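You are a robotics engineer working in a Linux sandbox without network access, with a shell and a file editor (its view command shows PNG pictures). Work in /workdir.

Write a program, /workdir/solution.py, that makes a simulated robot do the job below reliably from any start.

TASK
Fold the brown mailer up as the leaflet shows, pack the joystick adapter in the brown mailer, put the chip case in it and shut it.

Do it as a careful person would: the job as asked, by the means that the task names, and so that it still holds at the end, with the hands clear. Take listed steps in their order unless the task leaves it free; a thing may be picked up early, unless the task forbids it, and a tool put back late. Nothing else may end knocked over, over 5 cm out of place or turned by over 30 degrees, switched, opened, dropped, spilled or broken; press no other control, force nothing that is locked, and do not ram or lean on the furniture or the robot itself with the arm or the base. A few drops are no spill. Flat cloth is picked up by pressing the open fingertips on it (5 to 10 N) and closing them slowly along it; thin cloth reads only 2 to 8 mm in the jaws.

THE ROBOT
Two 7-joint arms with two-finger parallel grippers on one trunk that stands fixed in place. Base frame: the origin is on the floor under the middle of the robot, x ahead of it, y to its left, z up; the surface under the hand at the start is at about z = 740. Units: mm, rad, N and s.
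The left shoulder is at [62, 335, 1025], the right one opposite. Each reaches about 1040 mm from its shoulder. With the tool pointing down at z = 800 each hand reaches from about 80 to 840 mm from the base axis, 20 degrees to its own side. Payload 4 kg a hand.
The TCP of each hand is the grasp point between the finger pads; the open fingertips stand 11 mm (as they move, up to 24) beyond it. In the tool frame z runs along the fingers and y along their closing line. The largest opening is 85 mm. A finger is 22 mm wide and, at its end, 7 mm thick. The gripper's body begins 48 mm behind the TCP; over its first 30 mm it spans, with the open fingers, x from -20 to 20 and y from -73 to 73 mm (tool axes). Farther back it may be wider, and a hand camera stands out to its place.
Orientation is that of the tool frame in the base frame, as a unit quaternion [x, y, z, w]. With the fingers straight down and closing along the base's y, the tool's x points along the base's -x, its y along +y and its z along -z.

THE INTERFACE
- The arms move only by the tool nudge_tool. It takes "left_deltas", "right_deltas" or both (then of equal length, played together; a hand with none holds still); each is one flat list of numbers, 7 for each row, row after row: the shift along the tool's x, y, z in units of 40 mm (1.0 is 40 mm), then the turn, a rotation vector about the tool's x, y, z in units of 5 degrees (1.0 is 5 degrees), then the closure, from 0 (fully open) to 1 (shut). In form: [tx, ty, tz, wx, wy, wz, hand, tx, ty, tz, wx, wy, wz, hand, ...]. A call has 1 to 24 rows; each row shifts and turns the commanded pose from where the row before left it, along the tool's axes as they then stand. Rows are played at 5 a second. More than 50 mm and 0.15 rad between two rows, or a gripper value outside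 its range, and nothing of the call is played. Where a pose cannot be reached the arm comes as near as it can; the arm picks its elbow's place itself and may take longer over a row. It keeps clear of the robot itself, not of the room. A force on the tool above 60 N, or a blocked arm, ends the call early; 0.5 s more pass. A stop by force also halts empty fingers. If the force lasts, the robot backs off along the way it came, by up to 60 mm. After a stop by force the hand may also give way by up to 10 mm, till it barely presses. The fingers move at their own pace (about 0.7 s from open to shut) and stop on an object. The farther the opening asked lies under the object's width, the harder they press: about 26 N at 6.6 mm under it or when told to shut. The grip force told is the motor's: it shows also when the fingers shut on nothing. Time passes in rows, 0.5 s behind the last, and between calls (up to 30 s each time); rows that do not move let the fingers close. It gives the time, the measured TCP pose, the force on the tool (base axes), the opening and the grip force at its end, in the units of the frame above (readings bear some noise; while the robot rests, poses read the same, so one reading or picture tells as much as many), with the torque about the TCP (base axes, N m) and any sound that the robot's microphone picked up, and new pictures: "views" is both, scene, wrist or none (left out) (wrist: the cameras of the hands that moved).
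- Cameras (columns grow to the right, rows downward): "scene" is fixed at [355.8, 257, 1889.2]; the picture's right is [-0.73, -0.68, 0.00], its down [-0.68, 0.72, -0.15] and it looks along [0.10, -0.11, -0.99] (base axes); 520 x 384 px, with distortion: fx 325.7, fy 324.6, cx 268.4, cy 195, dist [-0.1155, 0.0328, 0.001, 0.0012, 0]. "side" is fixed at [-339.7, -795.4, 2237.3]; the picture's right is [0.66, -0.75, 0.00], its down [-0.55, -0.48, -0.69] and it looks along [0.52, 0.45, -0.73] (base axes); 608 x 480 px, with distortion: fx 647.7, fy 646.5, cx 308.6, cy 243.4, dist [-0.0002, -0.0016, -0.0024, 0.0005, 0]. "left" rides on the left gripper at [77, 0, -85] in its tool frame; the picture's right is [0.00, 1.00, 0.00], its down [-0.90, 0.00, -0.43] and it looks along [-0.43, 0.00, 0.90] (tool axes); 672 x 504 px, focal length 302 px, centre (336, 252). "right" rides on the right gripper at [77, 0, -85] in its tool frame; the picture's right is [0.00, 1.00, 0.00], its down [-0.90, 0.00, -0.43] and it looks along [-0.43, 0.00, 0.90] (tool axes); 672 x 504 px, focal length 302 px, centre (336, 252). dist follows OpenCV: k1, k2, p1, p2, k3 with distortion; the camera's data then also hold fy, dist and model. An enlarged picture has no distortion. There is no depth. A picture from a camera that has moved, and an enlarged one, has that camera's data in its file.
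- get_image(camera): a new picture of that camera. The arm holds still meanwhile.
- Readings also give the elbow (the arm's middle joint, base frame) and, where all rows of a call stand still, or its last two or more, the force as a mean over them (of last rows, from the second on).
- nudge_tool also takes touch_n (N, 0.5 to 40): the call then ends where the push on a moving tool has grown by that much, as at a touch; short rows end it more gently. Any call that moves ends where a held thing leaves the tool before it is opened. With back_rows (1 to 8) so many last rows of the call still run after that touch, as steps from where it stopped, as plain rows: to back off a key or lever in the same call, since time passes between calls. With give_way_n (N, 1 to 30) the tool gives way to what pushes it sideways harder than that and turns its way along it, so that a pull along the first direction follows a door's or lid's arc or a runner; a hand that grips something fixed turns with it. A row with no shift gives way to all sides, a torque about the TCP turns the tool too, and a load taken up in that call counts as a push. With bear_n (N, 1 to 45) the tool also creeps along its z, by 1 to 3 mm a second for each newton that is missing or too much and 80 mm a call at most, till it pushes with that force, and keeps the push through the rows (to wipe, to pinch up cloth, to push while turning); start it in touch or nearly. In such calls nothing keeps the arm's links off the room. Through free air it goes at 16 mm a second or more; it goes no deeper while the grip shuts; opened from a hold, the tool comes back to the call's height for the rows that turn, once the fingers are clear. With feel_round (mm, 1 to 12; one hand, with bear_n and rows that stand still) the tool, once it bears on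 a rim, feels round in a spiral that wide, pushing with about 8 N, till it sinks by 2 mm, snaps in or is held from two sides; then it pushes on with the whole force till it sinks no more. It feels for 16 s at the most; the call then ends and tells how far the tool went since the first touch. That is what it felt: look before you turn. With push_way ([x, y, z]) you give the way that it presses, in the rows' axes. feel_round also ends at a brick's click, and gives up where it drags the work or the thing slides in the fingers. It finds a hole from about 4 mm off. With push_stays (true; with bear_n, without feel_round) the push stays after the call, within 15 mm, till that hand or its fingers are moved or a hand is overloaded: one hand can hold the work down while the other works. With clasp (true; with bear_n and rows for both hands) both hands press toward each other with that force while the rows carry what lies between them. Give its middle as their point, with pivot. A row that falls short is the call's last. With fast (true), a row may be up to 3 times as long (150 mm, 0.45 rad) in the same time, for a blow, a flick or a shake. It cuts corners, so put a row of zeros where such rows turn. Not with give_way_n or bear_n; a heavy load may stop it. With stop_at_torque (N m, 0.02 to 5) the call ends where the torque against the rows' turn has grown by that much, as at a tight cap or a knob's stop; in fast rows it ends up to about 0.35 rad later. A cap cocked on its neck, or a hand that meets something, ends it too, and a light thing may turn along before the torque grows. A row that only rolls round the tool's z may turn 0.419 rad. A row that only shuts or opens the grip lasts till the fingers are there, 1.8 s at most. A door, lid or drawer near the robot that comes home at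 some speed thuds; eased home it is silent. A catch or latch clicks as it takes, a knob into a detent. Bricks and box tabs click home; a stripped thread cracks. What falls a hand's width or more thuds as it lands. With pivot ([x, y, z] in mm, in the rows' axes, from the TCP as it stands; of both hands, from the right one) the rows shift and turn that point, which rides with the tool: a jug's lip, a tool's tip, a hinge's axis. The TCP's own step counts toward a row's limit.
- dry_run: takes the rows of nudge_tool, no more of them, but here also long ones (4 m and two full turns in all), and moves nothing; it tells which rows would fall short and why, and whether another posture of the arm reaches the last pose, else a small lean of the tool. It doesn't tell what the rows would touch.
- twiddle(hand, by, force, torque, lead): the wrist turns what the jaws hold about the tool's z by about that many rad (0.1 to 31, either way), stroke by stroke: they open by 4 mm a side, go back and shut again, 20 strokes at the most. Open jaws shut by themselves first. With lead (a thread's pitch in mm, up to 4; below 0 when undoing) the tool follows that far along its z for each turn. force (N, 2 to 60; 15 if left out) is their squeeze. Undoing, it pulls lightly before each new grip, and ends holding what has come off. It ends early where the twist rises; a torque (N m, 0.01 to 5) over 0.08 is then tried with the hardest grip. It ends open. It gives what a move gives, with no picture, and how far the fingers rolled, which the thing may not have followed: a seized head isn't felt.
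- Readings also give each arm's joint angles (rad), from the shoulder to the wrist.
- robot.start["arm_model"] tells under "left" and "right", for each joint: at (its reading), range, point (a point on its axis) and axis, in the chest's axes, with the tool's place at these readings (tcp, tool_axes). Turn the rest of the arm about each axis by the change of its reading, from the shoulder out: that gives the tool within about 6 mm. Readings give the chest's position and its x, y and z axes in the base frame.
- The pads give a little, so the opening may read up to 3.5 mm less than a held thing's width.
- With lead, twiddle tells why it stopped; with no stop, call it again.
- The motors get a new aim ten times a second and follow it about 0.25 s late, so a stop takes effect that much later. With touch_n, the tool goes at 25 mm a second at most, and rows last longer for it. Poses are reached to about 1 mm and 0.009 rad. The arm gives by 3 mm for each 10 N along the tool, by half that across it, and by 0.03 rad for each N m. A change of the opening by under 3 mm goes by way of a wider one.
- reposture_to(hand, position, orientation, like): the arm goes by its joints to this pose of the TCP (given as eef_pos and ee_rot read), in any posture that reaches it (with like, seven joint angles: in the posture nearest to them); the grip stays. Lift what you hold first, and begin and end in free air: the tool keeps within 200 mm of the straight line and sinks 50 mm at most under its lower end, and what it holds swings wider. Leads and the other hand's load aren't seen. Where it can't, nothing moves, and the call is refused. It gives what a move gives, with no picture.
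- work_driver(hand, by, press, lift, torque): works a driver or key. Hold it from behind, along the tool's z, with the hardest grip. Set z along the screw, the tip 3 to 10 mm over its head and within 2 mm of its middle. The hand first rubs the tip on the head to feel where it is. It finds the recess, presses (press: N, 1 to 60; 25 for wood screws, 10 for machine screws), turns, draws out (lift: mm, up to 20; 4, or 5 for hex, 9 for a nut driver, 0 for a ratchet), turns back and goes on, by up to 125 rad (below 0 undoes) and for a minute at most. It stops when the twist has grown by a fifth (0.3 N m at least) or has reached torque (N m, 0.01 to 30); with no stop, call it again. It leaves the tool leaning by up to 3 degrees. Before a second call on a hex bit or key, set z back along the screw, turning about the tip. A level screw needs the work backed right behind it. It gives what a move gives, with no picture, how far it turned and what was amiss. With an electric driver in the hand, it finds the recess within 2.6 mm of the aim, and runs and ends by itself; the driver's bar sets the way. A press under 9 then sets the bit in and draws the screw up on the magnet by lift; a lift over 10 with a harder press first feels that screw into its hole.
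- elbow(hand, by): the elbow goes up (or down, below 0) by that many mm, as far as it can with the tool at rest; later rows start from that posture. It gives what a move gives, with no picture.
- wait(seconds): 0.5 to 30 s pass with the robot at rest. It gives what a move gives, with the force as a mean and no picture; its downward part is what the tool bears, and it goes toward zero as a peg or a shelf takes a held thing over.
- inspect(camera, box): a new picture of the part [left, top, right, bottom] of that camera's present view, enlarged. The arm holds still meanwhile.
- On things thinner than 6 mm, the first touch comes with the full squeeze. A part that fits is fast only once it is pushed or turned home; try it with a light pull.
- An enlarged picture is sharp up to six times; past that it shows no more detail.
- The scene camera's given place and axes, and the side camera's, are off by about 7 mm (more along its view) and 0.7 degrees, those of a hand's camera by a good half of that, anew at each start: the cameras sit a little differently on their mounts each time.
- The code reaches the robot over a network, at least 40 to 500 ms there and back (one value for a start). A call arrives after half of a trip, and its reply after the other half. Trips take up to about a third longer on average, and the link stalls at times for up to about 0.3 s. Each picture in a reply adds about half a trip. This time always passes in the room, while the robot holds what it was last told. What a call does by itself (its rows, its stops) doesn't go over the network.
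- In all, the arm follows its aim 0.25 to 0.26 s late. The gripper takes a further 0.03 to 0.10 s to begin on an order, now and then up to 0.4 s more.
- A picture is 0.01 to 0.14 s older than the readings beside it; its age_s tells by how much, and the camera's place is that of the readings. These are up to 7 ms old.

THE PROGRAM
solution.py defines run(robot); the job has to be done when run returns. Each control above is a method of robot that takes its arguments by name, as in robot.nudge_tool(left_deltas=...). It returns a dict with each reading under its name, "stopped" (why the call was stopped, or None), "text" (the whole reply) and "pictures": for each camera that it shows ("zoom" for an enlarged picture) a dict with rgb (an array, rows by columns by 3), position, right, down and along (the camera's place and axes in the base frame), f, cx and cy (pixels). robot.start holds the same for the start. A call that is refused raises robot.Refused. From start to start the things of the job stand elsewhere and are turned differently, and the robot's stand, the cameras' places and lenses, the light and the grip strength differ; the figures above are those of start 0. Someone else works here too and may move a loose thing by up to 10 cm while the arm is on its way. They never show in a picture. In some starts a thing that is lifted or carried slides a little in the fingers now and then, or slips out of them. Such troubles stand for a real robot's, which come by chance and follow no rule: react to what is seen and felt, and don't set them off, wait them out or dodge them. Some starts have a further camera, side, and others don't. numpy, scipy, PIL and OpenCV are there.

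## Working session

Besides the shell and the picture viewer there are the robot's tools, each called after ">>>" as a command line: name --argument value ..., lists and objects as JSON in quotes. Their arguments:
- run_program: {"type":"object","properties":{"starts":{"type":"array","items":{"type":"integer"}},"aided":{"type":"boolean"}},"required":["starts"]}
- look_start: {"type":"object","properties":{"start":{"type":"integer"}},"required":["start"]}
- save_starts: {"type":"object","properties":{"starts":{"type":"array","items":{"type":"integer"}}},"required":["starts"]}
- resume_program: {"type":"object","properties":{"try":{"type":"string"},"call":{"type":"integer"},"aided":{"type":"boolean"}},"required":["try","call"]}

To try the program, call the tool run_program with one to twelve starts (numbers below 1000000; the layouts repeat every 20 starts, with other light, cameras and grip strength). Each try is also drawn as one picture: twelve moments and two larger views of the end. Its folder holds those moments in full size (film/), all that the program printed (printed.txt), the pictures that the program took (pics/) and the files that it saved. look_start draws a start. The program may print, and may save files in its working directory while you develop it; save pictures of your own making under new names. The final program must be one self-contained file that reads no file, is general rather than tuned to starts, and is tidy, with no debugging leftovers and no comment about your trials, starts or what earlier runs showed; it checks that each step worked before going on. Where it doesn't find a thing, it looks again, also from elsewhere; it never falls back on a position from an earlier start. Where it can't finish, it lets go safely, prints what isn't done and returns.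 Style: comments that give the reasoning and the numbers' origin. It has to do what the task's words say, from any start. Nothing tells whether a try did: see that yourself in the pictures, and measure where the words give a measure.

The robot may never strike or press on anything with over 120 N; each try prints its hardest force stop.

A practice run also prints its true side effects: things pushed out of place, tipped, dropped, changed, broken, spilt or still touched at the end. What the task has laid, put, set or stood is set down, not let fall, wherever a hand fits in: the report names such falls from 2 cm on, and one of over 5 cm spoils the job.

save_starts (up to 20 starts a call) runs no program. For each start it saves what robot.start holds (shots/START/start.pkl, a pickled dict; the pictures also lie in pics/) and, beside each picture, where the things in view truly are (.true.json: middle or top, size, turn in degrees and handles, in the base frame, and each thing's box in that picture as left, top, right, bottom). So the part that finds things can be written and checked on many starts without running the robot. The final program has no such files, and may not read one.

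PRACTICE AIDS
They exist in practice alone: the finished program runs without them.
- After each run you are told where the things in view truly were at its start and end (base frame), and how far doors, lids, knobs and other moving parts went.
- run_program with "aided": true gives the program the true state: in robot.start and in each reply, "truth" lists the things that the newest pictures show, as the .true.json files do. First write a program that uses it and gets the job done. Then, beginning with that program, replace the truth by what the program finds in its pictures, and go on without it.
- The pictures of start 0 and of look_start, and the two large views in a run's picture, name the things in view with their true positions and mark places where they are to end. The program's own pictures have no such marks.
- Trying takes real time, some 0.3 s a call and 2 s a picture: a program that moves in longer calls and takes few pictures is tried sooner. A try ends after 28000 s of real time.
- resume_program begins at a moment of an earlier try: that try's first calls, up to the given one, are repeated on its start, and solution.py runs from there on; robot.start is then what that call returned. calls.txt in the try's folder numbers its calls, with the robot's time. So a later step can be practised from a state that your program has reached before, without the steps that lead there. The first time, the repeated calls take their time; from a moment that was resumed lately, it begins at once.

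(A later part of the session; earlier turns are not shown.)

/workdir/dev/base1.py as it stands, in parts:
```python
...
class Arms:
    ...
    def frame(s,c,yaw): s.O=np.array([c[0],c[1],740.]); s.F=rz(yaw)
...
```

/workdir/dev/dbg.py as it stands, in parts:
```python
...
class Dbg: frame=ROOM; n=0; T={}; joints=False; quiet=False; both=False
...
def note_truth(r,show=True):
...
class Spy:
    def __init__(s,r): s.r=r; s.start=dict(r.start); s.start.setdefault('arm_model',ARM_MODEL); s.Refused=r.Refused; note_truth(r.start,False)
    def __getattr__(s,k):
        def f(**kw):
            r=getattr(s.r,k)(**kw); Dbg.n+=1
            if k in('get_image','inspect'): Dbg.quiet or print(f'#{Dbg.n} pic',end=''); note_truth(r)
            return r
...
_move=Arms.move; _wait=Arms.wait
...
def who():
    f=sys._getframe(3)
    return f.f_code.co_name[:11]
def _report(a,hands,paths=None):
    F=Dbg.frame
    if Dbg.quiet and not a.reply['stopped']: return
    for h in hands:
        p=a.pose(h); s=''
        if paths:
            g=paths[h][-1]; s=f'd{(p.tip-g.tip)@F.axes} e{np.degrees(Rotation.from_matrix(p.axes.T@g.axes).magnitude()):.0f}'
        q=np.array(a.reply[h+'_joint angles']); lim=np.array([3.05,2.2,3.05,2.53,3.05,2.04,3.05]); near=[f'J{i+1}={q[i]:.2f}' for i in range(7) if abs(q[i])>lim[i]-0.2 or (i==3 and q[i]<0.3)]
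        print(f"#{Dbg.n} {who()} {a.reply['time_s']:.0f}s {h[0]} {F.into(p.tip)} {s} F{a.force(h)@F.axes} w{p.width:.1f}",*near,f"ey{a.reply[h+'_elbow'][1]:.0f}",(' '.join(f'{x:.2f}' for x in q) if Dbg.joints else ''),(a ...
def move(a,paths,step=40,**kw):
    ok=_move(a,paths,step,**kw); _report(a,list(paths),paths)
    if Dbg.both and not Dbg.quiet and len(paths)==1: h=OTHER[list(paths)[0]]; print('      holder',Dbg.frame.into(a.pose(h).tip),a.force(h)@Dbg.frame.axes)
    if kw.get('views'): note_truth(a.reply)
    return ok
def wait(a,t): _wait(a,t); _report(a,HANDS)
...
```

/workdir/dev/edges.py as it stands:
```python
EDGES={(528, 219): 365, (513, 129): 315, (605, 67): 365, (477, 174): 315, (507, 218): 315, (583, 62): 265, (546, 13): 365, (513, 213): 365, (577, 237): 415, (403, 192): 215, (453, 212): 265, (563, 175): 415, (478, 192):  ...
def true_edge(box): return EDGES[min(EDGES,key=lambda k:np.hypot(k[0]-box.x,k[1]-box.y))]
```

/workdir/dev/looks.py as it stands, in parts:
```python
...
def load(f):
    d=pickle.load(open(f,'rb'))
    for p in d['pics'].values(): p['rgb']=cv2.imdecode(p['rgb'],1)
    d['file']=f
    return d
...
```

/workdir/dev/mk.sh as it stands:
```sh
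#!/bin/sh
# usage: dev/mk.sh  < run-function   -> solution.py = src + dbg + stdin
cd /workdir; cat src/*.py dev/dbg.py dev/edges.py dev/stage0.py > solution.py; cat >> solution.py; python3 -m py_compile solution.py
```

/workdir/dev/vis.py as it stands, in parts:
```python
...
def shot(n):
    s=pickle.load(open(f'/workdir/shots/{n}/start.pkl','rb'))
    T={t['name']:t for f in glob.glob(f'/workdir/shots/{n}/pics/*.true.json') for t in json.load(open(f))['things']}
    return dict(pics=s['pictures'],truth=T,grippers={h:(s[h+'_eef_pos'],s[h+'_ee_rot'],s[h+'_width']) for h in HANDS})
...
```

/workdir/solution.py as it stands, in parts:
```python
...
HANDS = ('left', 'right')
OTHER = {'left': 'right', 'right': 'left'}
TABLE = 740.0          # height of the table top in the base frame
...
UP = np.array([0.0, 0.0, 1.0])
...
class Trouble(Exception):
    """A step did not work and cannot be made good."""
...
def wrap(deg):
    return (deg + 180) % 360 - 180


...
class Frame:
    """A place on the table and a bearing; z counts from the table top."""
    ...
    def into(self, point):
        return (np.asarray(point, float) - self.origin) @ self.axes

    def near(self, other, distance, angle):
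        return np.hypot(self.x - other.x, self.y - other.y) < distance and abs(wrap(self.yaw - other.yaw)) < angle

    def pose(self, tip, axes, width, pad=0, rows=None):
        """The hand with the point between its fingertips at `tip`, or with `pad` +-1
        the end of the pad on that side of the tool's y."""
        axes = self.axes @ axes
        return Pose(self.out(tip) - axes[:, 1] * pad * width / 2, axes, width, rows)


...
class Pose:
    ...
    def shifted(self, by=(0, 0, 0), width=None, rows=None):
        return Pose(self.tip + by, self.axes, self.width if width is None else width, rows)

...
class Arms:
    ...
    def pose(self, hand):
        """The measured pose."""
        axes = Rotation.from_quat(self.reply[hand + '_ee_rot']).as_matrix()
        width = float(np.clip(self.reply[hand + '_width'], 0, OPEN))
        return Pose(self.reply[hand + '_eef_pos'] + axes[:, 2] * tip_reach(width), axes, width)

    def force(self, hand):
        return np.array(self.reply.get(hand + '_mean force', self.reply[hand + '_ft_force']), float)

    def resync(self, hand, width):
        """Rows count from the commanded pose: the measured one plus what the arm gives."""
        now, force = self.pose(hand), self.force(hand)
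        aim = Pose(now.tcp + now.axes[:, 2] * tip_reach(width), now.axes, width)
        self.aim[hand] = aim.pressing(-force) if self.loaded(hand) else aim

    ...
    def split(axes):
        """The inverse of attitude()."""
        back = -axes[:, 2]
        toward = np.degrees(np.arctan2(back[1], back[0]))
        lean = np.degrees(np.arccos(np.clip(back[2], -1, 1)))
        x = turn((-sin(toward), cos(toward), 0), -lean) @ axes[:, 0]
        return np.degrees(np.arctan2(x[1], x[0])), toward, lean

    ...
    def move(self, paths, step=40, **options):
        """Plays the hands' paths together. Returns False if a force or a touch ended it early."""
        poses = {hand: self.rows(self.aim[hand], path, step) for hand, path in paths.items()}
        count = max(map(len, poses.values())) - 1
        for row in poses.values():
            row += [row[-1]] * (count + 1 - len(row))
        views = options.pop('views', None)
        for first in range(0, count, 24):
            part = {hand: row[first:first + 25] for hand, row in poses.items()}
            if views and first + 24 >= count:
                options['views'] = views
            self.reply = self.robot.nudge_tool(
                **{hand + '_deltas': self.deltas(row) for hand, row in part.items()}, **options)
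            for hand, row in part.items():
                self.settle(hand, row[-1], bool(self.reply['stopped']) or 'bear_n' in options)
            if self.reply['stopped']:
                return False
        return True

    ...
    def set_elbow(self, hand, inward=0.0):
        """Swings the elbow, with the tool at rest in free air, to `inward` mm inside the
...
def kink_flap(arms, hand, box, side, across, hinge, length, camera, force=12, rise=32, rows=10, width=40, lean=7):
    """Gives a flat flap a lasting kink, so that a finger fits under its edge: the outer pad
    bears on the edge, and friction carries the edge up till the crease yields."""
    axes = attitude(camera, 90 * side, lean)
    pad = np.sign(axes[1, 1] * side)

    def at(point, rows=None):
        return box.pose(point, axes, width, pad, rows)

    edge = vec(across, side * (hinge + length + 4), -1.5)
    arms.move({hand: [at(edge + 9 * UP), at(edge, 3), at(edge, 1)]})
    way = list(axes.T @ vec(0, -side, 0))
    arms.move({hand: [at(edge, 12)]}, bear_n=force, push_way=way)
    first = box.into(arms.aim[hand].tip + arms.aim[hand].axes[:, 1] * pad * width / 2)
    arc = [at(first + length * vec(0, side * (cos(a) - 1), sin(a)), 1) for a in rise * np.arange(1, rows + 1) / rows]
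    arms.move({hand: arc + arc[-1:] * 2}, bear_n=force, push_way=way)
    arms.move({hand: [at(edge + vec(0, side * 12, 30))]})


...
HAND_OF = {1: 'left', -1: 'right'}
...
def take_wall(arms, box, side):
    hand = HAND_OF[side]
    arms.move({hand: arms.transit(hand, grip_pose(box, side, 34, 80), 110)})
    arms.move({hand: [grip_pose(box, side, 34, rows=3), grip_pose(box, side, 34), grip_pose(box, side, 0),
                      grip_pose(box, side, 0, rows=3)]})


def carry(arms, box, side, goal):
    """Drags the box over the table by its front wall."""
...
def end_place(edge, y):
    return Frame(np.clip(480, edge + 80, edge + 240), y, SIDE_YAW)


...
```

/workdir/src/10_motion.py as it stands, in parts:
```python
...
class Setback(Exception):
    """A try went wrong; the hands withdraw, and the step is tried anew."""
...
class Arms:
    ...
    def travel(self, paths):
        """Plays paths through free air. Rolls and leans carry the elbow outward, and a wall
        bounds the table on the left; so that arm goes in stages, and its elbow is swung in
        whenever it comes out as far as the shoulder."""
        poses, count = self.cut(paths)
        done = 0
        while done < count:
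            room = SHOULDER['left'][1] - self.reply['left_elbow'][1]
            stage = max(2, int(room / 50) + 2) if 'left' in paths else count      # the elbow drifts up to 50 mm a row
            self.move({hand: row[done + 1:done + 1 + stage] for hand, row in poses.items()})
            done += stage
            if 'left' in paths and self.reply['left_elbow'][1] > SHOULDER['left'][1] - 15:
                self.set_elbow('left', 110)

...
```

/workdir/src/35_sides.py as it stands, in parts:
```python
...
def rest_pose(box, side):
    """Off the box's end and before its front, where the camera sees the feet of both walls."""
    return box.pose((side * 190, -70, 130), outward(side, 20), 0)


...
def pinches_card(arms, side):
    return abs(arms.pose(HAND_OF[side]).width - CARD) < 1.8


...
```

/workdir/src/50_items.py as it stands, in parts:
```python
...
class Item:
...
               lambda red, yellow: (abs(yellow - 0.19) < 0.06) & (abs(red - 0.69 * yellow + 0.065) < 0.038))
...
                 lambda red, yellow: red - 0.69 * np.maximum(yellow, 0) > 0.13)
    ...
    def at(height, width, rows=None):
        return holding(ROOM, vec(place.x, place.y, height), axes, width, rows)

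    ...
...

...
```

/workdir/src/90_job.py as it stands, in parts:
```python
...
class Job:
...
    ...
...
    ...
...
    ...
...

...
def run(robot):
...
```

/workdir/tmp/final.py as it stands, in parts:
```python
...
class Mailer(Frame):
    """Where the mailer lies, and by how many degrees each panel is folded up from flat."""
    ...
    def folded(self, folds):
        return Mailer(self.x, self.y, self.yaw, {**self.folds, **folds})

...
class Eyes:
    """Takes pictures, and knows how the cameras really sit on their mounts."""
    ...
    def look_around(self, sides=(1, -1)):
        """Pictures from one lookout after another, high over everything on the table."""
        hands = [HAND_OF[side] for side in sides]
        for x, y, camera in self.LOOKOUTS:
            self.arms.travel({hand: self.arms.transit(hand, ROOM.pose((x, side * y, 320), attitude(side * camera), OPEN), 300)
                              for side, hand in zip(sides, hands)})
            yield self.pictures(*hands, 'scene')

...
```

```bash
    """The shut tips behind the front (end -1) or back (+1) ear. At the back they lean far
    out to pass under the lid's wing, and push low, since nothing holds that wall upright."""
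    if end > 0:
        late = np.interp(angle, (60, 140), (0, 1))
        axes, height, radius = outward(side, 45 + 10 * late, 12 * late), 14 + 6 * late, 42 - 4 * late
    else:
        axes, height, radius = outward(side, 35), 30, 36
    along, normal = vec(side * cos(angle), -end * sin(angle), 0), vec(side * sin(angle), end * cos(angle), 0)
    tips = 11 * abs(normal @ axes[:, 0]) + 5 * abs(normal @ axes[:, 1])
    point = vec(side * EAR_U, end * WALL_V, height + up) + along * radius + normal * (CARD / 2 + tips + out)
    return box.pose(point, axes, 0)


def fold_ear(arms, box, side, end):
    """A quick fold keeps a little over half its angle; the back wall gives, so its ear needs more."""
    hand, fold = HAND_OF[side], 172 if end > 0 else 165
    start = ear_pose(box, side, end, -30, 20)
    path = [ear_pose(box, side, end, a) for a in list(range(-30, fold - 10, 12)) + [fold - 5, fold]]
    arms.go(hand, start.shifted(box.axes @ vec(side * 55, 0, 30)), 50)
    arms.move({hand: [start] + path + [path[-1].shifted(rows=4)]})
    arms.move({hand: path[-3:9:-2] + [ear_pose(box, side, end, 85, 10), ear_pose(box, side, end, 85, 75, 30)]})


def right_back_wall(arms, box, side, further=0):
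    """Folding its ears leaves the back wall leaning out; a push on the lid's wing stands it up."""
    def at(u, v, rows=None):
        return box.pose((side * u, v, 128), outward(side, 45), 0, rows=rows)

    arms.travel({HAND_OF[side]: [at(175, 0), at(175, 135)]})
    arms.move({HAND_OF[side]: [at(108, 135), at(108, 95), at(108, 68 - further, 4), at(108, 68 - further, 2),
                               at(108, 85), at(175, 85)]})


FOOT, TOP = vec(93.3, CARD / 2), vec(88, 62.5)       # a side wall's hinges, as (distance from the middle, height)


def end_pose(box, side, point, lean, width, finger=1, rows=None):
    """The end of the outer (finger 1) or inner (-1) pad, or the middle (0), at `point` of the box's long section."""
    axes = outward(side, lean)
    return box.pose((side * point[0], 0, point[1]), axes, width, finger * side * np.sign(axes[0, 1]), rows)


def behind(hinge, angle, radius):
    """The point on the outer face of a panel that stands at `angle` on `hinge`."""
    return hinge + radius * vec(cos(angle), sin(angle)) + CARD / 2 * vec(sin(angle), -cos(angle))


def raise_side(arms, box, side):
    """Raises one end of the blank against the ears and creases it over their top."""
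    hand, holder = HAND_OF[side], HAND_OF[-side]

    def at(*where, **how):
        return end_pose(box, side, *where, **how)

    # The holder tips the blank about its far end, so that a finger fits under the near one.
    far_end = 95 if box.folds['outer', -side] > 45 else 219
    grip = arms.aim[holder]
    tip, pivot = turn(box.axes[:, 1], -side * np.degrees(23 / (219 + far_end))), box.out((-side * far_end, 0, 0))
    arms.go(hand, at((236, 25), 45, 50), 50)
    arms.move({holder: [Pose(pivot + tip @ (grip.tip - pivot), tip @ grip.axes, 0, 3)]})
    arms.move({hand: [at((236, 8), 45, 50, rows=2), at((206, 8), 45, 50, rows=3),
                      at(behind(FOOT, 12, 106), 45, 50, rows=2)]})
    up = [at(behind(FOOT, a, 106), 45, np.interp(a, (50, 70), (50, 30))) for a in range(20, 91, 10)]
    over = [at(behind(TOP, a, 44), np.interp(a, (120, 200), (45, 25)), 30) for a in range(105, 201, 12)]
    arms.move({hand: up + over + over[-1:], holder: [grip.shifted(rows=3)]})
    arms.move({hand: over[-2:3:-1] + [at((75, 112), 45, 30), at((120, 118), 48, 30), at((160, 125), 48, 30)]})


def roll_side(arms, box, side):
    """Rolls the raised end down inside: the inner finger pushes, and the outer one follows to prop the outer wall."""
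    hand = HAND_OF[side]
    path = [end_pose(box, side, point, 48, 60, -1) for point in ((165, 100), (150, 92), (125, 98), (100, 102), (75, 100))]
    for angle, radius, height in ((140, 45, 48), (160, 45, 44), (180, 45, 40), (195, 44, 36), (210, 43, 33),
                                  (225, 41, 31), (238, 38, 31)):
        outer = vec(95.5, height)
        span = behind(TOP, angle, radius) - outer
        path.append(end_pose(box, side, outer, np.degrees(np.arctan2(span[1], -span[0])), np.linalg.norm(span), rows=2))
    arms.travel({hand: path[:1]})
    arms.move({hand: path[1:8]}, step=15)
    arms.move({hand: path[8:]})


def lock_side(arms, box, side):
    """Squeezes the double wall and drags its two tabs into their slots. Returns whether both clicked."""
    hand, before = HAND_OF[side], arms.clicks

    def hold(point, lean, width, rows):
        """Goes there in so many rows, and gives the fingers two more."""
        return [end_pose(box, side, point, lean, width, 0, count) for count in (rows, 2)]

    for attempt in range(3):
        arms.move({hand: hold((84, 32), -4, 25, 2)})
        arms.move({hand: hold((86, 33), -4, 0, 2)})
        # The tabs must ride up on the floor; where they jam, a lean takes the pad's friction off them.
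        if arms.pose(hand).width > 12:
            arms.move({hand: hold((88, 35), 12, 0, 4)})
        arms.move({hand: hold((90, 33), 0, 0, 3)})
        # An eased grip slides down the outer wall and drags the inner one along.
        eased = max(arms.pose(hand).width - 3 - attempt, 3.5)
        arms.move({hand: hold((90, 33), 0, eased, 1) + hold((90, 12), 0, eased, 8)})
        if arms.clicks >= before + 2:
            break
    arms.move({hand: hold((90, 24), 0, 30, 1) + [end_pose(box, side, (90, 95), 0, 30, 0, 3)]})
    return arms.clicks >= before + 2
E
cat > src/50_items.py <<'E'


# ---------------------------------------------------------------- the contents
class Item:
    """A thing to pack: its size, and a test for its colour on a picture's `red` and `yellow`."""

    def __init__(self, name, width, length, height, colour):
        self.name, self.width, self.length, self.height, self.colour = name, width, length, height, colour


ADAPTER = Item('joystick adapter', 42, 73, 17,        # tan; its grey plug does not count
               lambda red, yellow: (abs(yellow - 0.19) < 0.06) & (abs(red - 0.69 * yellow + 0.065) < 0.038))
CHIP_CASE = Item('chip case', 38, 76, 16,             # pink
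                 lambda red, yellow: red - 0.69 * np.maximum(yellow, 0) > 0.13)
GRASP = 29.5           # TCP over an item's underside: the pads then hold its upper 10 mm
LOW = 22.0             # items are carried low where they can be, so that a slip does no harm


def holds_item(arms, hand):
    return arms.aim[hand].width == 0 and arms.pose(hand).width > 12


def holding(frame, spot, axes, width, rows=None):
    """The hand round an item whose underside has its middle at `spot`."""
    return frame.pose(spot + axes[:, 2] * (tip_reach(width) - GRASP), axes, width, rows=rows)


def way_in(hand, place):
    """The shift that brings an item to where the upright hand can take it: within 680 mm
    of the shoulder, and a hand's breadth from the wall at the table's left end."""
    away = vec(place.x, min(place.y, 380)) - SHOULDER[hand]
    return SHOULDER[hand] + away * min(1, 680 / np.linalg.norm(away)) - (place.x, place.y)


def item_axes(hand, place):
    """Fingers down and closing across the item, in the roll that suits the wrist. At an
    item too far out the hand leans inward, with its camera on that side."""
    shift = way_in(hand, place)
    if np.linalg.norm(shift) > 1:
        return attitude(1.7 * EASY_ROLL[hand], np.degrees(np.arctan2(shift[1], shift[0])), 22)
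    return attitude(EASY_ROLL[hand] + wrap(2 * (place.yaw + 90 - EASY_ROLL[hand])) / 2)


def draw_in(arms, hand, item, place):
    """Presses the shut fingertips on the item and draws it inward; the rubber grips
    better than the table. Returns where it should be then."""
    shift, axes = way_in(hand, place), item_axes(hand, place)
    shift = vec(*shift, 0) * (1 + 45 / np.linalg.norm(shift))
    touch = ROOM.pose((place.x, place.y, item.height + 3), axes, 0)
    arms.move({hand: [touch.shifted(25 * UP, rows=4), touch.shifted(rows=3), touch.pressing(-12 * UP, rows=2)]})
    arms.press(hand, 12)
    end = arms.aim[hand].shifted(shift)
    arms.move({hand: [end, end.shifted(rows=2), end.shifted(15 * UP, rows=2), end.shifted(50 * UP)]}, step=12)
    return Frame(place.x + shift[0], place.y + shift[1], place.yaw)


def grasp(arms, hand, place):
    """Returns whether the item is in the jaws, lifted a little."""
    camera = Arms.split(arms.aim[hand].axes)[0]
    axes = attitude(camera + wrap(2 * (place.yaw + 90 - camera)) / 2)

    def at(height, width, rows=None):
        return holding(ROOM, vec(place.x, place.y, height), axes, width, rows)

    arms.move({hand: [at(25, 70), at(4, 70, 2), at(0, 70, 2), at(0, 0, 1), at(0, 0, 4)]})
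    if 12 < arms.pose(hand).width < 48 and arms.move({hand: [at(LOW, 0, 3)]}, carrying=True) and holds_item(arms, hand):
        return True
    arms.move({hand: [arms.aim[hand].shifted(width=70, rows=3), at(45, 70)]})
    return False


def set_down(arms, hand, frame, spot, axes):
    """Lowers the item till it touches, since it may have slid in the fingers, and lets go.
    Returns whether it was still held at the bottom."""
    width = arms.pose(hand).width + 5
    arms.move({hand: [holding(frame, spot - 5 * UP, axes, 0)]}, step=2, carrying=True, touch_n=2.5)
    held = holds_item(arms, hand)
    here = frame.into(arms.pose(hand).tcp + GRASP * frame.axes @ axes[:, 2])
    here[2] = max(here[2], spot[2])
    arms.move({hand: [holding(frame, here, axes, 0, 1), holding(frame, here, axes, width, 1),
                      holding(frame, here, axes, width, 2), holding(frame, here - 85 * axes[:, 2], axes, width, 5)]})
    return held


def put_aside(arms, side, spot):
    """Carries the held item toward the table's edge first and then along it, which keeps it off the clothes."""
    hand, axes = HAND_OF[side], attitude(spot.yaw + 90)
    corner = vec(spot.x, side * max(side * arms.aim[hand].tip[1], 200), LOW)
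    path = arms.transit(hand, holding(ROOM, corner, axes, 0), 0)
    path += [holding(ROOM, vec(spot.x, spot.y, height), axes, 0) for height in (LOW, 12)]
    return (arms.move({hand: path}, carrying=True) and holds_item(arms, hand)
            and set_down(arms, hand, ROOM, vec(spot.x, spot.y, 0), axes))


def lay_in(arms, box, side):
    """Lays the held item across the box, 30 mm to the hand's own side of the middle: the
    knuckles then just clear the side wall, helped by a lean, and the fingers the other item.
    Returns whether the item was still held at the bottom."""
    hand, axes = HAND_OF[side], attitude(-90, 90 + 90 * side, 4)

    def at(u, v, height, rows=None):
        return holding(box, vec(side * u, v, height), axes, 0, rows)

    path = arms.transit(hand, at(185, -22, LOW), 0) + [at(170, -22, 85), at(24, -20, 85), at(24, 0, 68, 2),
                                                      at(26, 2, 28, 3), at(30, 2, 22, 2), at(30, 2, 22, 1)]
    laid = (arms.move({hand: path}, carrying=True) and holds_item(arms, hand)
            and set_down(arms, hand, box, vec(side * 30, 2, CARD), axes))
    if laid:
        arms.move({hand: [holding(box, vec(side * 40, -25, 95), axes, arms.aim[hand].width)]})
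    return laid
E
cat > src/60_lid.py <<'E'


# ---------------------------------------------------------------- the lid (steps 6 and 7)
ALONG = vec(1, 0, 0)


def elevation_of(box):
    """The lid's angle over the box's opening; shut, it is 0."""
    return 180 - box.folds['back'] - box.folds['lid']


def lid_point(elevation, across, reach, inside=0.0, back=90):
    """A point `reach` up the lid and `inside` off its inner face, with the back wall at the angle `back`."""
    hinge = vec(across, WALL_V, CARD / 2) + (LID_V - WALL_V) * vec(0, cos(back), sin(back))
    return hinge + turn(ALONG, -elevation) @ vec(0, -reach, -inside)


def crease_tuck(arms, box):
    """Pinches the tuck flap from its end and rolls it about its hinge. It is left to spring
    back to about 55 degrees, as its spring against the front wall holds the lid shut."""
    hand, upright, now, fold = 'left', elevation_of(box), box.folds['tuck'], 110

    def at(angle, width, across=64, rows=None):
        roll = turn(ALONG, angle + 90 - upright)
        point = lid_point(upright, across, LID, back=box.folds['back']) + roll @ vec(0, 0, 26)
        return box.pose(point, roll @ attitude(0, 0, 90), width, rows=rows)

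    arms.go(hand, at(now, 60, 175), 150)
    arms.set_elbow(hand, 60)
    arms.move({hand: [at(now, 60, 90), at(now, 60, rows=2), at(now, 0, rows=1), at(now, 0, rows=3)]})
    if not pinches_card(arms, 1):
        raise Setback('the tuck flap is not in the jaws')
    arms.move({hand: [at(a, 0) for a in np.linspace(now, fold, 14)] + [at(fold, 0, rows=2)]})
    arms.move({hand: [at(a, 0) for a in np.linspace(fold, 55, 8)] + [at(55, 30, rows=1), at(55, 30, rows=2), at(55, 30, 175)]})


def wing_pose(box, side, angle, out=0):
    """The shut tips behind a wing, low down, where the push does not bend the lid back."""
    axes, upright = outward(side, 62, np.interp(angle, (60, 140), (0, 12))), elevation_of(box)
    tilt = turn(ALONG, 90 - upright)
    along, normal = tilt @ vec(side * cos(angle), -sin(angle), 0), tilt @ vec(side * sin(angle), cos(angle), 0)
    tips = 11 * abs(normal @ axes[:, 0]) + 5 * abs(normal @ axes[:, 1])
    root = lid_point(upright, side * WING_U, 42, back=box.folds['back'])
    return box.pose(root + along * 38 + normal * (CARD / 2 + tips + out), axes, 0)


def crease_wing(arms, box, side):
    """Folds a wing almost flat onto the lid, from where it springs back to a right angle."""
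    hand, fold = HAND_OF[side], 172
    start = wing_pose(box, side, -10, 20)
    path = [wing_pose(box, side, a) for a in list(range(-10, fold - 10, 12)) + [fold - 5, fold]]
    arms.go(hand, start.shifted(box.axes @ vec(side * 55, 0, 20)), 120)
    arms.move({hand: [start] + path[:9]})
    arms.move({hand: path[9:] + [path[-1].shifted(rows=12)]})
    arms.move({hand: path[-3:8:-2] + [wing_pose(box, side, 85, 10), wing_pose(box, side, 85, 75).shifted(20 * UP)]})


def steady_pose(box, side, up=0):
    """The open fingertips on top of a side wall, outside the way of the lid and its wing."""
    bearing = 90 - 90 * side
    return box.pose((side * 97, 0, 63.5 + up), attitude(bearing, bearing, 30), 50)


def straddle(box, side, elevation, tuck, width=None, lean=None, rows=None):
    """Jaws astride the lid's ridge: one pad's end on the lid, the other on the tuck flap.
    Width and lean follow from those two points unless they are given."""
    on_lid = lid_point(elevation, side * 30, LID - 31, -CARD / 2)
    on_tuck = lid_point(elevation, side * 30, LID) + turn(ALONG, tuck - elevation) @ vec(0, -28, CARD / 2)
    span = on_lid - on_tuck
    lean = np.degrees(np.arctan2(-span[2], span[1])) if lean is None else lean
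    axes = attitude(90 + 90 * side, 90, lean)
    return box.pose(on_lid, axes, np.linalg.norm(span) if width is None else width, np.sign(axes[1, 1]), rows)


def shut_lid(arms, box, side):
    """Lowers the lid with one finger, bends the tuck flap in with the other till its edge
    is behind the front wall, and presses the lid home."""
    hand, holder = HAND_OF[side], HAND_OF[-side]

    def at(*where, **how):
        return straddle(box, side, *where, **how)

    def lowering(elevation):
        return at(elevation, tuck, OPEN, np.interp(elevation, (55, 80), (40, 22)))

    tuck, top = min(box.folds['tuck'], 57), max(elevation_of(box) + 11, 50)
    arms.go(holder, steady_pose(box, -side, 25).shifted(box.axes @ vec(-side * 25, 0, 0)), 90)
    arms.move({holder: [steady_pose(box, -side, 8), steady_pose(box, -side).shifted(rows=2),
                        steady_pose(box, -side).pressing(-22 * UP, rows=3)]})
    arms.press(holder, 18)
    start = lowering(top)
    arms.go(hand, start.shifted(-75 * start.axes[:, 2]), 250)
    arms.move({hand: [lowering(e) for e in np.linspace(top, 50, int((top - 50) / 5) + 1)]}, step=15)
    arms.move({hand: [at(50, tuck, 53, 40, rows=3), at(50, tuck, rows=3), at(46, 76, rows=2), at(42, 92, rows=2),
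                      at(38, 106, rows=2), at(35, 119, rows=2), at(35, 119, rows=1)]})
    narrow = at(35, 119).width
    arms.move({hand: [at(28, 119, narrow, -26, rows=2), at(22, 119, narrow, -28, rows=2), at(22, 119, narrow, -28, rows=1)]})
    arms.move({hand: [at(21, 0, 70, -15, rows=4)] + [at(e, 0, 70, -15, rows=2) for e in (15, 10, 5, -1, -4)]})
    # The hinge's crease loses some of its spring while the lid is held down.
    arms.press(hand, 7)
    arms.wait(6)
    arms.move({hand: [arms.aim[hand].shifted(70 * UP, rows=6)], holder: [arms.aim[holder].shifted(30 * UP, rows=3)]})
E
cat > src/90_job.py <<'E'


# ---------------------------------------------------------------- the job
class Job:
    """The steps of the job. Each starts from what was last seen, and returns whether it is seen to be done."""

    def __init__(self, robot):
        self.arms = Arms(robot)
        self.eyes = Eyes(self.arms)
        self.box = self.edge = None
        self.places, self.sides = {}, {}       # for each item, where it was last seen and which hand packs it
        self.holder = None                     # the side of the hand that pinches the front wall
        self.unsure = []                       # hinges that were worked on since the last look
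        self.locked = set()

    def steps(self):
        return [('find the blank and the things to pack', self.survey),
                ('clear the work place', self.clear_place),
                ('bring the blank to the work place', self.bring_blank),
                ('fold up the back wall', self.back_wall),
                ('fold up the front wall', self.front_wall),
                ('fold in the left ears', lambda: self.ears(1, -60)),
                ('fold in the right ears', lambda: self.ears(-1, -10)),
                ('stand the back wall upright', self.square_up),
                ('roll and lock the right side wall', lambda: self.side_wall(-1, -10)),
                ('roll and lock the left side wall', lambda: self.side_wall(1, -130)),
                ('pack the joystick adapter', lambda: self.pack(ADAPTER)),
                ('pack the chip case', lambda: self.pack(CHIP_CASE)),
                ('fold the tuck flap', self.tuck_flap),
                ('fold in the left wing', lambda: self.wing(1, -130)),
                ('fold in the right wing', lambda: self.wing(-1, -10)),
                ('shut the lid', self.lid)]

    def carry_out(self, step):
        for self.attempt in range(4):
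            try:
                if step():
                    return
            except Setback as setback:
                print('Trying again:', setback)
                self.let_everything_go()
                self.seek_mailer()
        raise Trouble('it did not work in four tries')

    def let_everything_go(self):
        """The holder goes last, so that the box stays put while the other hand backs out."""
        for side in sorted(HAND_OF, key=lambda side: side == self.holder):
            hand = HAND_OF[side]
            if holds_item(self.arms, hand) and self.edge:
                now = self.arms.aim[hand]
                set_down(self.arms, hand, ROOM, vec(*now.tip[:2], 0), now.axes)
            self.arms.withdraw(hand)
        self.holder = None

    # ---- looking
    def survey(self):
        start = [self.eyes.picture(*shown) for shown in self.arms.robot.start['pictures'].items() if shown[0] != 'side']
        # The left hand may start so near the wall that its camera has no room to swing round.
        now = self.arms.aim['left']
        self.arms.travel({'left': [now.shifted(vec(0, min(260 - now.tip[1], 0), 0))]})
        for pictures in chain([start], self.eyes.look_around()):
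            self.box = self.box or self.eyes.find_blank(pictures)
            self.edge = self.edge or find_edge(pictures)
            for item in (ADAPTER, CHIP_CASE):
                self.places[item] = self.places.get(item) or self.edge and find_item(pictures, item, self.edge)
            if self.box and all(self.places.values()):
                self.sides = dict(zip(sorted(self.places, key=lambda item: self.places[item].y), (-1, 1)))
                self.rooms = {side: find_room(pictures, side, self.edge) for side in HAND_OF}
                return True
        raise Trouble('not all of them are to be seen')

    def expect(self, folds):
        self.box, self.unsure = self.box.folded(folds), self.unsure + list(folds)

    def see(self, pictures):
        box = find_mailer(pictures, self.box, self.unsure, 100)
        if box is None:
            raise Setback('the mailer is not as it should be')
        self.box, self.unsure = box, []

    def seek_mailer(self):
        for pictures in self.eyes.look_around():
            box = find_mailer(pictures, self.box, self.unsure, 200) if self.box else None
            if box:
                self.box, self.unsure = box, []
                return
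        raise Trouble('the mailer is not to be seen')

    def watch(self, side):
        """Looks at the box from two heights at one end."""
        hand = HAND_OF[side]
        self.arms.go(hand, rest_pose(self.box, side), 100)
        pictures = self.eyes.pictures(hand)
        self.arms.travel({hand: [high_pose(self.box, side)]})
        pictures += self.eyes.pictures(hand)
        self.arms.travel({hand: [rest_pose(self.box, side)]})
        self.see(pictures)

    def watch_front(self):
        """Looks at the long walls from two places before the front."""
        pictures = []
        for spot, camera in (((-110, -170, 210), 215), ((-12, -150, 170), 180)):
            self.arms.go('left', self.box.pose(spot, attitude(camera, -90, 15), OPEN), 50)
            pictures += self.eyes.pictures('left')
        self.see(pictures)

    def seek_item(self, item):
        """Looks from where the hand is, then from higher up, then from the lookouts; at
        last also for a patch of another shape, as of an item that lies on its side."""
        side = self.sides[item]
        hand, seen = HAND_OF[side], []

        def views():
            yield self.eyes.pictures(hand)
            self.arms.travel({hand: [self.arms.aim[hand].shifted(120 * UP, OPEN)]})
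            yield self.eyes.pictures(hand, 'scene')
            yield from self.eyes.look_around([side])

        for pictures in views():
            seen += pictures
            place = find_item(pictures, item, self.edge) or len(seen) > 1 and find_item(seen, item, self.edge, 4 * len(seen) + 10)
            if place:
                self.places[item] = place
                return place
        raise Trouble('the %s is not to be seen' % item.name)

    # ---- handling
    def release(self):
        if self.holder:
            let_go(self.arms, self.box, self.holder)
        self.holder = None

    def present(self, side, y):
        """The other hand takes the front wall and brings the box to `y`, for this side's hand to
        work on. The farther that hand has to lean out, the farther the box moves away from it."""
        arms, goal = self.arms, end_place(self.edge, y)
        for _ in range(3):
            if self.holder == -side and pinches_card(arms, -side) and self.box.near(goal, 7, 2.5):
                return
            self.release()
            clear = end_place(self.edge, side * max(side * self.box.y, side * y))
            arms.go(HAND_OF[side], rest_pose(clear, side), 100)
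            take_wall(arms, self.box, -side)
            self.holder = -side
            if not (pinches_card(arms, -side) and carry(arms, self.box, -side, goal)):
                break
            self.box = self.box.at(goal)
            self.watch(side)
            arms.set_elbow(HAND_OF[side], 50 + 20 * side)
        raise Setback('the front wall is not held')

    def is_inside(self, item):
        return (abs(self.box.into(self.places[item].origin)[:2]) < (80, 52)).all()

    def pick_up(self, item):
        """Looks once more from just above the item, since someone may have moved it meanwhile."""
        arms, hand = self.arms, HAND_OF[self.sides[item]]
        for _ in range(8):
            aim = self.places[item]
            hover = holding(ROOM, vec(aim.x, aim.y, 45), item_axes(hand, aim), 70)
            arms.go(hand, hover, 120 if np.linalg.norm(hover.tip - arms.aim[hand].tip) > 60 else 0)
            place = self.seek_item(item)
            off = Rotation.from_matrix(arms.aim[hand].axes.T @ item_axes(hand, place)).as_rotvec(degrees=True)
            if (np.linalg.norm(arms.aim[hand].tip - hover.tip) > 10 or not place.near(aim, 25)
                    or np.hypot(*off[:2]) > 15 or abs(wrap(2 * off[2])) > 40):
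                continue
            if np.linalg.norm(way_in(hand, place)) > 1:
                self.places[item] = draw_in(arms, hand, item, place)
            elif grasp(arms, hand, place):
                return
        raise Trouble('the %s cannot be picked up' % item.name)

    # ---- the steps
    def clear_place(self):
        for item, side in self.sides.items():
            if side * self.places[item].y < (250 if side > 0 else 335):
                self.pick_up(item)
                if not put_aside(self.arms, side, self.rooms[side]):
                    self.arms.withdraw(HAND_OF[side])
                self.seek_item(item)
                if side * self.places[item].y < 335:
                    return False
        return True

    def bring_blank(self):
        """Ends with two looks from each hand at the whole blank, which fix their cameras' mounts to a millimetre."""
        for _ in range(8):
            self.box = slide_blank(self.arms, self.eyes, self.box, self.edge)
            pictures = self.eyes.pictures(*HANDS)
            self.see(pictures)
            if self.box.near(work_place(self.edge), 20, 4):
                break
        else:
            return False
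        for camera, height in ((40, 190), (-110, 250)):
            views = {hand: ROOM.pose((self.box.x, self.box.y - 50 + side * 165, height), attitude(side * camera), OPEN)
                     for side, hand in HAND_OF.items()}
            self.arms.travel({hand: self.arms.transit(hand, view, 150) for hand, view in views.items()})
            pictures += self.eyes.pictures(*HANDS)
        self.box, share = fit_mailer(pictures, self.box, mounts=self.eyes.mounts)
        return share > 0.7

    def back_wall(self):
        box = self.box
        # An ear's foot rests on the side wall's panel, which bends it back.
        self.expect({'back': 90})
        self.box = self.box.folded({'lid': -10, 'tuck': 8, ('ear', 1, 1): -26, ('ear', -1, 1): -26})
        raise_lid(self.arms, box)
        crease_back_wall(self.arms, box)
        self.watch_front()
        return self.box.folds['back'] > 70

    def front_wall(self):
        box = self.box
        self.expect({'front': 90})
        self.box = self.box.folded({('ear', 1, -1): -18, ('ear', -1, -1): -18})
        fold_front_wall(self.arms, box)
        self.watch_front()
        return self.box.folds['front'] > 75

    def ears(self, side, y):
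        self.present(side, y)
        ears = [('ear', side, end) for end in (1, -1)]
        for ear in ears:
            if self.box.folds[ear] < 60:
                self.expect({ear: 88})
                fold_ear(self.arms, self.box, side, ear[2])
        self.watch(side)
        return all(self.box.folds[ear] >= 60 for ear in ears)

    def square_up(self):
        if self.box.folds['back'] < 85:
            self.present(-1, -10)
            right_back_wall(self.arms, self.box, -1, 5 * self.attempt)
            self.expect({'back': 90})
            self.watch(-1)
        return self.box.folds['back'] > 83

    def side_wall(self, side, y):
        self.present(side, y)
        arms, box = self.arms, self.box
        self.expect({('outer', side): 90, ('top', side): 82, ('inner', side): 98})
        if box.folds['outer', side] < 25:
            raise_side(arms, box, side)
        if box.folds['outer', side] < 75:
            roll_side(arms, box, side)
        else:
            arms.go(HAND_OF[side], end_pose(box, side, (82, 95), -4, 40, 0), 100)
        clicked = lock_side(arms, box, side)
        self.watch(side)
        # Unlocked, it would spring open; so one that stands after a second squeeze holds too.
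        return self.box.folds['outer', side] >= 75 and (clicked or self.attempt > 0)

    def pack(self, item):
        side = self.sides[item]
        self.release()
        if not self.is_inside(item):
            self.pick_up(item)
            if lay_in(self.arms, self.box, side):
                self.places[item] = Frame(*self.box.out((side * 30, 2, 0))[:2], self.box.yaw)
            else:
                self.arms.withdraw(HAND_OF[side])
                self.seek_item(item)
        packed = self.is_inside(item)
        self.watch(side)
        return packed

    def tuck_flap(self):
        self.present(1, -130)
        box = self.box
        self.expect({'tuck': 57})
        crease_tuck(self.arms, box)
        self.watch(1)
        return self.box.folds['tuck'] > 40

    def wing(self, side, y):
        self.present(side, y)
        self.expect({('wing', side): 88})
        crease_wing(self.arms, self.box, side)
        self.watch(side)
        return self.box.folds['wing', side] > 72

    def lid(self):
        self.release()
        self.watch(-1)
        box = self.box
        self.expect({'lid': 90, 'tuck': 90})
        shut_lid(self.arms, box, -1)
        self.arms.go('left', rest_pose(box, 1), 100)
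        self.watch(-1)
        return elevation_of(self.box) < 6


def run(robot):
    job = Job(robot)
    steps = job.steps()
    try:
        while steps:
            job.carry_out(steps[0][1])
            del steps[0]
        print('The mailer is folded, packed and shut.')
    except (Trouble, Setback, robot.Refused) as trouble:
        print('Stopped: %s. Not done: %s.' % (trouble, '; '.join(name for name, _ in steps)))
        with suppress(Setback, robot.Refused):
            job.let_everything_go()
E
sed -i 's/^import re$/import re\nfrom contextlib import suppress\nfrom itertools import chain/' src/10_motion.py
sed -i 's/def chain(angles):/def reach(angles):/; s/= chain(now)/= reach(now)/; s/other = chain(angles)/other = reach(angles)/' src/10_motion.py
cat src/*.py > tmp/final.py; python3 -m pyflakes tmp/final.py 2>&1 | head; wc -l tmp/final.py
```

```text
python3.13: No module named pyflakes
1621 tmp/final.py
```

```bash
cd /workdir && python3 - <<'E'
s=open('src/90_job.py').read()
s=s.replace('''        self.locked = set()
''','''        self.rooms = {}                        # on each side, a spot to put an item aside
        self.attempt = 0
''')
s=s.replace('''        for self.attempt in range(4):
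            try:''','''        for attempt in range(4):
            self.attempt = attempt
            try:''')
a=s.index("    def seek_item("); b=s.index("    # ---- handling")
s=s[:a]+'''    def seek_item(self, item):
        """Looks from where the hand is, then from higher up, then from the lookouts. An item
        that has slipped may lie on its side; at last a glimpse of a part of it will do."""
        side = self.sides[item]
        hand, seen = HAND_OF[side], []

        def views():
            yield self.eyes.pictures(hand)
            now = self.arms.aim[hand]
            self.arms.travel({hand: [now.shifted(max(TABLE + 190 - now.tip[2], 20) * UP, 70)]})
            yield self.eyes.pictures(hand, 'scene')
            yield from self.eyes.look_around([side])

        for pictures in views():
            seen += pictures
            place = find_item(pictures, item, self.edge) or find_item(pictures[:1], item.on_its_side(), self.edge, 7)
            if place:
                break
        self.places[item] = place or find_item(seen, item, self.edge, 30)
        if not self.places[item]:
            raise Trouble('the %s is not to be seen' % item.name)
        return self.places[item]

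'''+s[b:]
a=s.index("        arms, goal = self.arms, end_place(self.edge, y)"); b=s.index("    def is_inside")
s=s[:a]+'''        arms, goal = self.arms, end_place(self.edge, y)
        if self.holder == -side and pinches_card(arms, -side) and self.box.near(goal, 7, 2.5):
            return
        for _ in range(3):
            self.release()
            clear = end_place(self.edge, side * max(side * self.box.y, side * y))
            arms.go(HAND_OF[side], rest_pose(clear, side), 100)
            take_wall(arms, self.box, -side)
            self.holder = -side
            if not (pinches_card(arms, -side) and carry(arms, self.box, -side, goal)):
                break
            self.box = self.box.at(goal)
            self.watch(side)
            if self.box.near(goal, 7, 2.5):            # else the wall has slid in the jaws
                arms.set_elbow(HAND_OF[side], 50 + 20 * side)
                return
        raise Setback('the front wall is not held')

'''+s[b:]
open('src/90_job.py','w').write(s)
s=open('src/50_items.py').read()
s=s.replace('''height, colour


ADAPTER''','''height, colour

    def on_its_side(self):
        return Item(self.name, self.height, self.length, self.width, self.colour)


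ADAPTER''')
open('src/50_items.py','w').write(s)

s=open('dev/dbg.py').read()
s=s.replace('''def move(a,paths,step=40,**kw):
    ok=_move(a,paths,step,**kw); _report(a,list(paths),paths)
    if Dbg.both and not Dbg.quiet and len(paths)==1: h=OTHER[list(paths)[0]]; print('      holder',Dbg.frame.into(a.pose(h).tip),a.force(h)@Dbg.frame.axes)
    if kw.get('views'): note_truth(a.reply)
    return ok''','''def move(a,paths,step=40,**kw):
    try: return _move(a,paths,step,**kw)
    finally: _report(a,list(paths),paths)''')
s=s.replace('''    f=sys._getframe(3)
''','''    f=sys._getframe(3)
    if f.f_code.co_name=='travel':
        f=f.f_back
        if f.f_code.co_name=='go': f=f.f_back
        return '~'+f.f_code.co_name[:11]
''')
s=s.replace("if k in('get_image','inspect'): Dbg.quiet or print(f'#{Dbg.n} pic',end=''); note_truth(r)","if k in('get_image','inspect'): note_truth(r,False)\n            if k=='reposture_to': print(f'#{Dbg.n} ~elbow',r['left_elbow'][1],r['right_elbow'][1],r['stopped'] or '')")
s=s.replace("(a.reply['stopped'] or '')[:70]","(a.reply['stopped'] or '')[8:100]")
open('dev/dbg.py','w').write(s)
E
cat > dev/stage0.py <<'E'
import pickle,time,traceback
def true_name(k):
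    if isinstance(k,str): return 'brown mailer '+{'back':'back wall','front':'front wall','lid':'lid','tuck':'tuck flap'}[k]
    return 'brown mailer '+('right ' if k[1]>0 else 'left ')+({'outer':'outer wall','top':'wall top','inner':'inner wall','wing':'lid wing'}.get(k[0]) or ('back ear' if k[2]>0 else 'front ear'))
def tag(k): return k[:2] if isinstance(k,str) else k[0][0]+''.join('+' if x>0 else '-' for x in k[1:])
Dbg.looks=0; Dbg.save=True; Dbg.share=0
_picture=Eyes.picture
def picture(e,camera,data=None):
    data=data or e.arms.robot.get_image(camera=camera)['pictures'][camera]
    p=_picture(e,camera,data); k=e.arms.reply
    p.keep=dict(camera=camera,data=data,mount=e.mounts.get(camera,np.zeros(6)),grippers={h:(k[h+'_eef_pos'],k[h+'_ee_rot'],k[h+'_width']) for h in HANDS})
    return p
Eyes.picture=picture
def store(kind,pictures,**extra):
    Dbg.looks+=1
    if Dbg.save: pickle.dump(dict(tag=kind,views=[dict(p.keep,data=dict(p.keep['data'],rgb=cv2.imencode('.png',p.keep['data']['rgb'])[1])) for p in pictures],truth=dict(Dbg.T),**extra),open(f'look_{Dbg.looks:02d}_{kind}.pkl','wb'))
_find_mailer=find_mailer; _fit=fit_mailer; _find_item=find_item
def fit_mailer(*a,**k):
    b,g=_fit(*a,**k); b.share=g
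    if k.get('mounts'): print('  mounts',{c:m for c,m in k['mounts'].items()},f'{g:.2f}',against(b))
    return b,g
def against(b):
    t=Dbg.T.get('brown mailer')
    return f"err{Frame(*t['centre'][:2],t['yaw']).into(b.origin)[:2]} {wrap(b.yaw-t['yaw']):.1f}" if t else ''
def find_mailer(pictures,box,unsure=(),span=0):
    t=time.process_time(); b=_find_mailer(pictures,box,unsure,span)
    store('box',pictures,prior=(box.x,box.y,box.yaw),folds=dict(box.folds),unsure=list(unsure),span=span)
    if b is None: print(f'@{Dbg.looks} NO MAILER')
    else:
        Dbg.frame=b; T=lambda k:Dbg.T.get(true_name(k),{}).get('now')
        print(f'@{Dbg.looks} {b.x:.0f},{b.y:.0f},{b.yaw:.1f} s{b.share:.2f} cpu{time.process_time()-t:.1f}',against(b),' '.join(f"{tag(k)}={v:.0f}"+(f'/{T(k):.0f}' if T(k) is not None else '') for k,v in b.folds.items() if k in unsure or isinstance(k,str) or (T(k) is not None and abs(T(k)-v)>8)))
    Dbg.T={k:v for k,v in Dbg.T.items() if 'mailer' not in k}
    return b
def find_item(pictures,item,edge,tolerance=12):
    f=_find_item(pictures,item,edge,tolerance); t=Dbg.T.get(item.name)
    if tolerance==12: store('item',pictures,name=item.name,edge=edge)
    print(f'@{Dbg.looks} {item.name[:4]} tol{tolerance}',f and f'{f.x:.0f},{f.y:.0f},{f.yaw:.0f}',t and (t['centre'],t['yaw'],t['tilt']))
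    return f
ITEMS={'a':ADAPTER,'c':CHIP_CASE}
def state(j):
    r=lambda x:round(float(x),2); F=lambda f:(r(f.x),r(f.y),r(f.yaw))
    return dict(box=F(j.box),folds={k:r(v) for k,v in j.box.folds.items()},edge=r(j.edge),holder=j.holder,mounts={c:[r(x) for x in m] for c,m in j.eyes.mounts.items()},
      places={k:F(j.places[i]) for k,i in ITEMS.items()},rooms={s:F(f) for s,f in j.rooms.items()},widths={h:r(j.arms.aim[h].width) for h in HANDS})
_carry_out=Job.carry_out; _steps=Job.steps; _init=Job.__init__
Dbg.state=None; Dbg.first=0; Dbg.last=99; Dbg.only=None
def init(j,robot):
    _init(j,Spy(robot)); S=Dbg.state
    if S:
        j.box=Mailer(*S['box'],S['folds']); j.edge=S['edge']; j.holder=S['holder']; j.eyes.mounts={c:np.array(m) for c,m in S['mounts'].items()}; Dbg.frame=j.box
        j.places={ITEMS[k]:Frame(*f) for k,f in S['places'].items()}; j.sides={ADAPTER:1,CHIP_CASE:-1}; j.rooms={s:Frame(*f) for s,f in S['rooms'].items()}
        for h,w in S['widths'].items(): j.arms.resync(h,w)
def steps(j):
    def wrapped(k,name,step):
        def f():
            if k and not j.attempt: open('states.txt','a').write(f'{k} {Dbg.n} {state(j)}\n')
            print(f'== {k} {name} try {j.attempt} #{Dbg.n} {j.arms.reply["time_s"]:.0f}s')
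            if j.attempt: say(f'retry {k} {name}')
            return step()
        return name,f
    return [wrapped(k,*s) for k,s in enumerate(_steps(j)) if Dbg.first<=k<=Dbg.last]
Job.__init__=init; Job.steps=steps
def print(*a,**k):
    say(*a,**k,file=_log)
    if a and str(a[0]).startswith(('Stopped','Trying','The mailer')): say(*a)
E
cat > dev/resume.py <<'E'
# usage: python3 dev/resume.py RUNDIR STEP [LAST] [offset] < extra  -> builds solution.py, prints the call number
import sys,subprocess
d,k=sys.argv[1],sys.argv[2]; last=sys.argv[3] if len(sys.argv)>3 else 99
l=[l for l in open(f'/workdir/runs/{d}/states.txt') if l.split()[0]==k][0].split(' ',2)
subprocess.run(['sh','dev/mk.sh'],input=f'Dbg.state={l[2]}Dbg.first={k}; Dbg.last={last}; Dbg.n={l[1]}\n'+sys.stdin.read(),text=True,cwd='/workdir'); print('call',l[1])
E
cat > dev/smoke.py <<'E'
# kinematic fake robot: catches crashes and over-long rows; eyes see what is expected
import sys,os,pickle,json,glob,numpy as np
from scipy.spatial.transform import Rotation as R
os.makedirs('/workdir/tmp/smoke',exist_ok=True); os.chdir('/workdir/tmp/smoke')
def one(n):
  S=pickle.load(open(f'/workdir/shots/{n}/start.pkl','rb'))
  G={}; exec(compile(open('/workdir/solution.py').read(),'solution.py','exec'),G)
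  def frames():
    f=sys._getframe(); o={}
    while f: o.setdefault(f.f_code.co_name,f); f=f.f_back
    return o
  class Fake:
    Refused=KeyError
    def __init__(s): s.start=dict(S); s.r={k:v for k,v in S.items() if k not in('pictures','arm_model')}; s.r['stopped']=None; s.calls=s.pics=0; s.far=(0,'')
    def nudge_tool(s,**kw):
        s.calls+=1; L=[len(kw[k]) for k in kw if k.endswith('deltas')]; assert len(set(L))==1 and 7<=L[0]<=168,L
        F=frames()
        for h in('left','right'):
            if h+'_deltas' not in kw: continue
            p=np.array(s.r[h+'_eef_pos'],float); A=R.from_quat(s.r[h+'_ee_rot'])
            for row in np.reshape(kw[h+'_deltas'],(-1,7)):
                assert np.linalg.norm(row[:3])*40<=50 and np.radians(np.linalg.norm(row[3:6])*5)<=0.15 and 0<=row[6]<=1,row
                p=p+A.apply(row[:3]*40); A=A*R.from_rotvec(np.radians(row[3:6]*5)); w=85*(1-row[6])
                q=list(s.r[h+'_joint angles']); q[6]+=np.radians(row[5]*5)*(-1 if h=='right' else 1); s.r[h+'_joint angles']=q
                if s.calls>2:
                    y=(p+A.apply([(x,y,z) for x,Y,z in((97,18,-81),(97,18,-115),(76,46,-135),(-53,22,-82),(13,w/2+33,-25),(-13,w/2+33,-25),(13,70,-75),(-13,70,-75),(0,w/2+14,20),(50,50,-310),(-50,50,-310)) for y in(Y,-Y)]))[:,1].max()
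                    s.far=max(s.far,(round(y),[k for k in F if k not in('frames','nudge_tool','f','move','travel','go')][0]))
            if w<1: w=40 if {'grasp','put_aside','lay_in'}&set(F) else 3 if {'take_wall','carry','raise_side','crease_tuck'}&set(F) else w
            s.r[h+'_eef_pos']=p.tolist(); s.r[h+'_ee_rot']=A.as_quat().tolist(); s.r[h+'_width']=w
            s.r[h+'_ft_force']=[0,0,0]
            if 'bear_n' in kw: s.r[h+'_ft_force']=(-A.apply(kw['push_way'])*kw['bear_n']).tolist()
        s.r['time_s']+=L[0]/35+0.8; s.r['heard']='click, click'; s.r['left_elbow']=[250,250,1350]
        return dict(s.r)
    def wait(s,seconds): s.r['time_s']+=seconds; return dict(s.r)
    def reposture_to(s,**kw): return dict(s.r)
    def get_image(s,camera): s.pics+=1; return dict(pictures={camera:S['pictures'][camera]},text='',stopped=None)
  if 'Dbg' in G: G['Dbg'].save=False
  fit,fi=G['fit_mailer'],G['find_item']
  G['fit_mailer']=lambda p,b,*a,**k: fit(p,b,*a,**k) if 'survey' in frames() else (b,1)
  G['find_mailer']=lambda p,b,*a,**k: b.folded({'back':78}) if 'ears' in frames() else b
  def find_item(p,item,*a):
    F=frames()
    if 'survey' in F: return fi(p,item,*a)
    j=F['seek_item'].f_locals['self']
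    return j.places[item] if 'pick_up' in F else j.rooms[j.sides[item]]
  G['find_item']=find_item
  f=Fake(); G['run'](f); print(n,'ok',f.calls,'calls',f.pics,'pics',round(f.r['time_s']),'s; farthest left',f.far)
for n in sys.argv[1:]: one(int(n))
E
sh dev/mk.sh </dev/null && time python3 dev/smoke.py 4 11 1
```

```text
The mailer is folded, packed and shut.
4 ok 300 calls 51 pics 621 s; farthest left (507, 'pick_up')
The mailer is folded, packed and shut.
11 ok 299 calls 51 pics 623 s; farthest left (448, 'press')
The mailer is folded, packed and shut.
1 ok 298 calls 51 pics 617 s; farthest left (428, 'pick_up')
real	0m42.472s
user	0m40.190s
sys	0m2.632s
```

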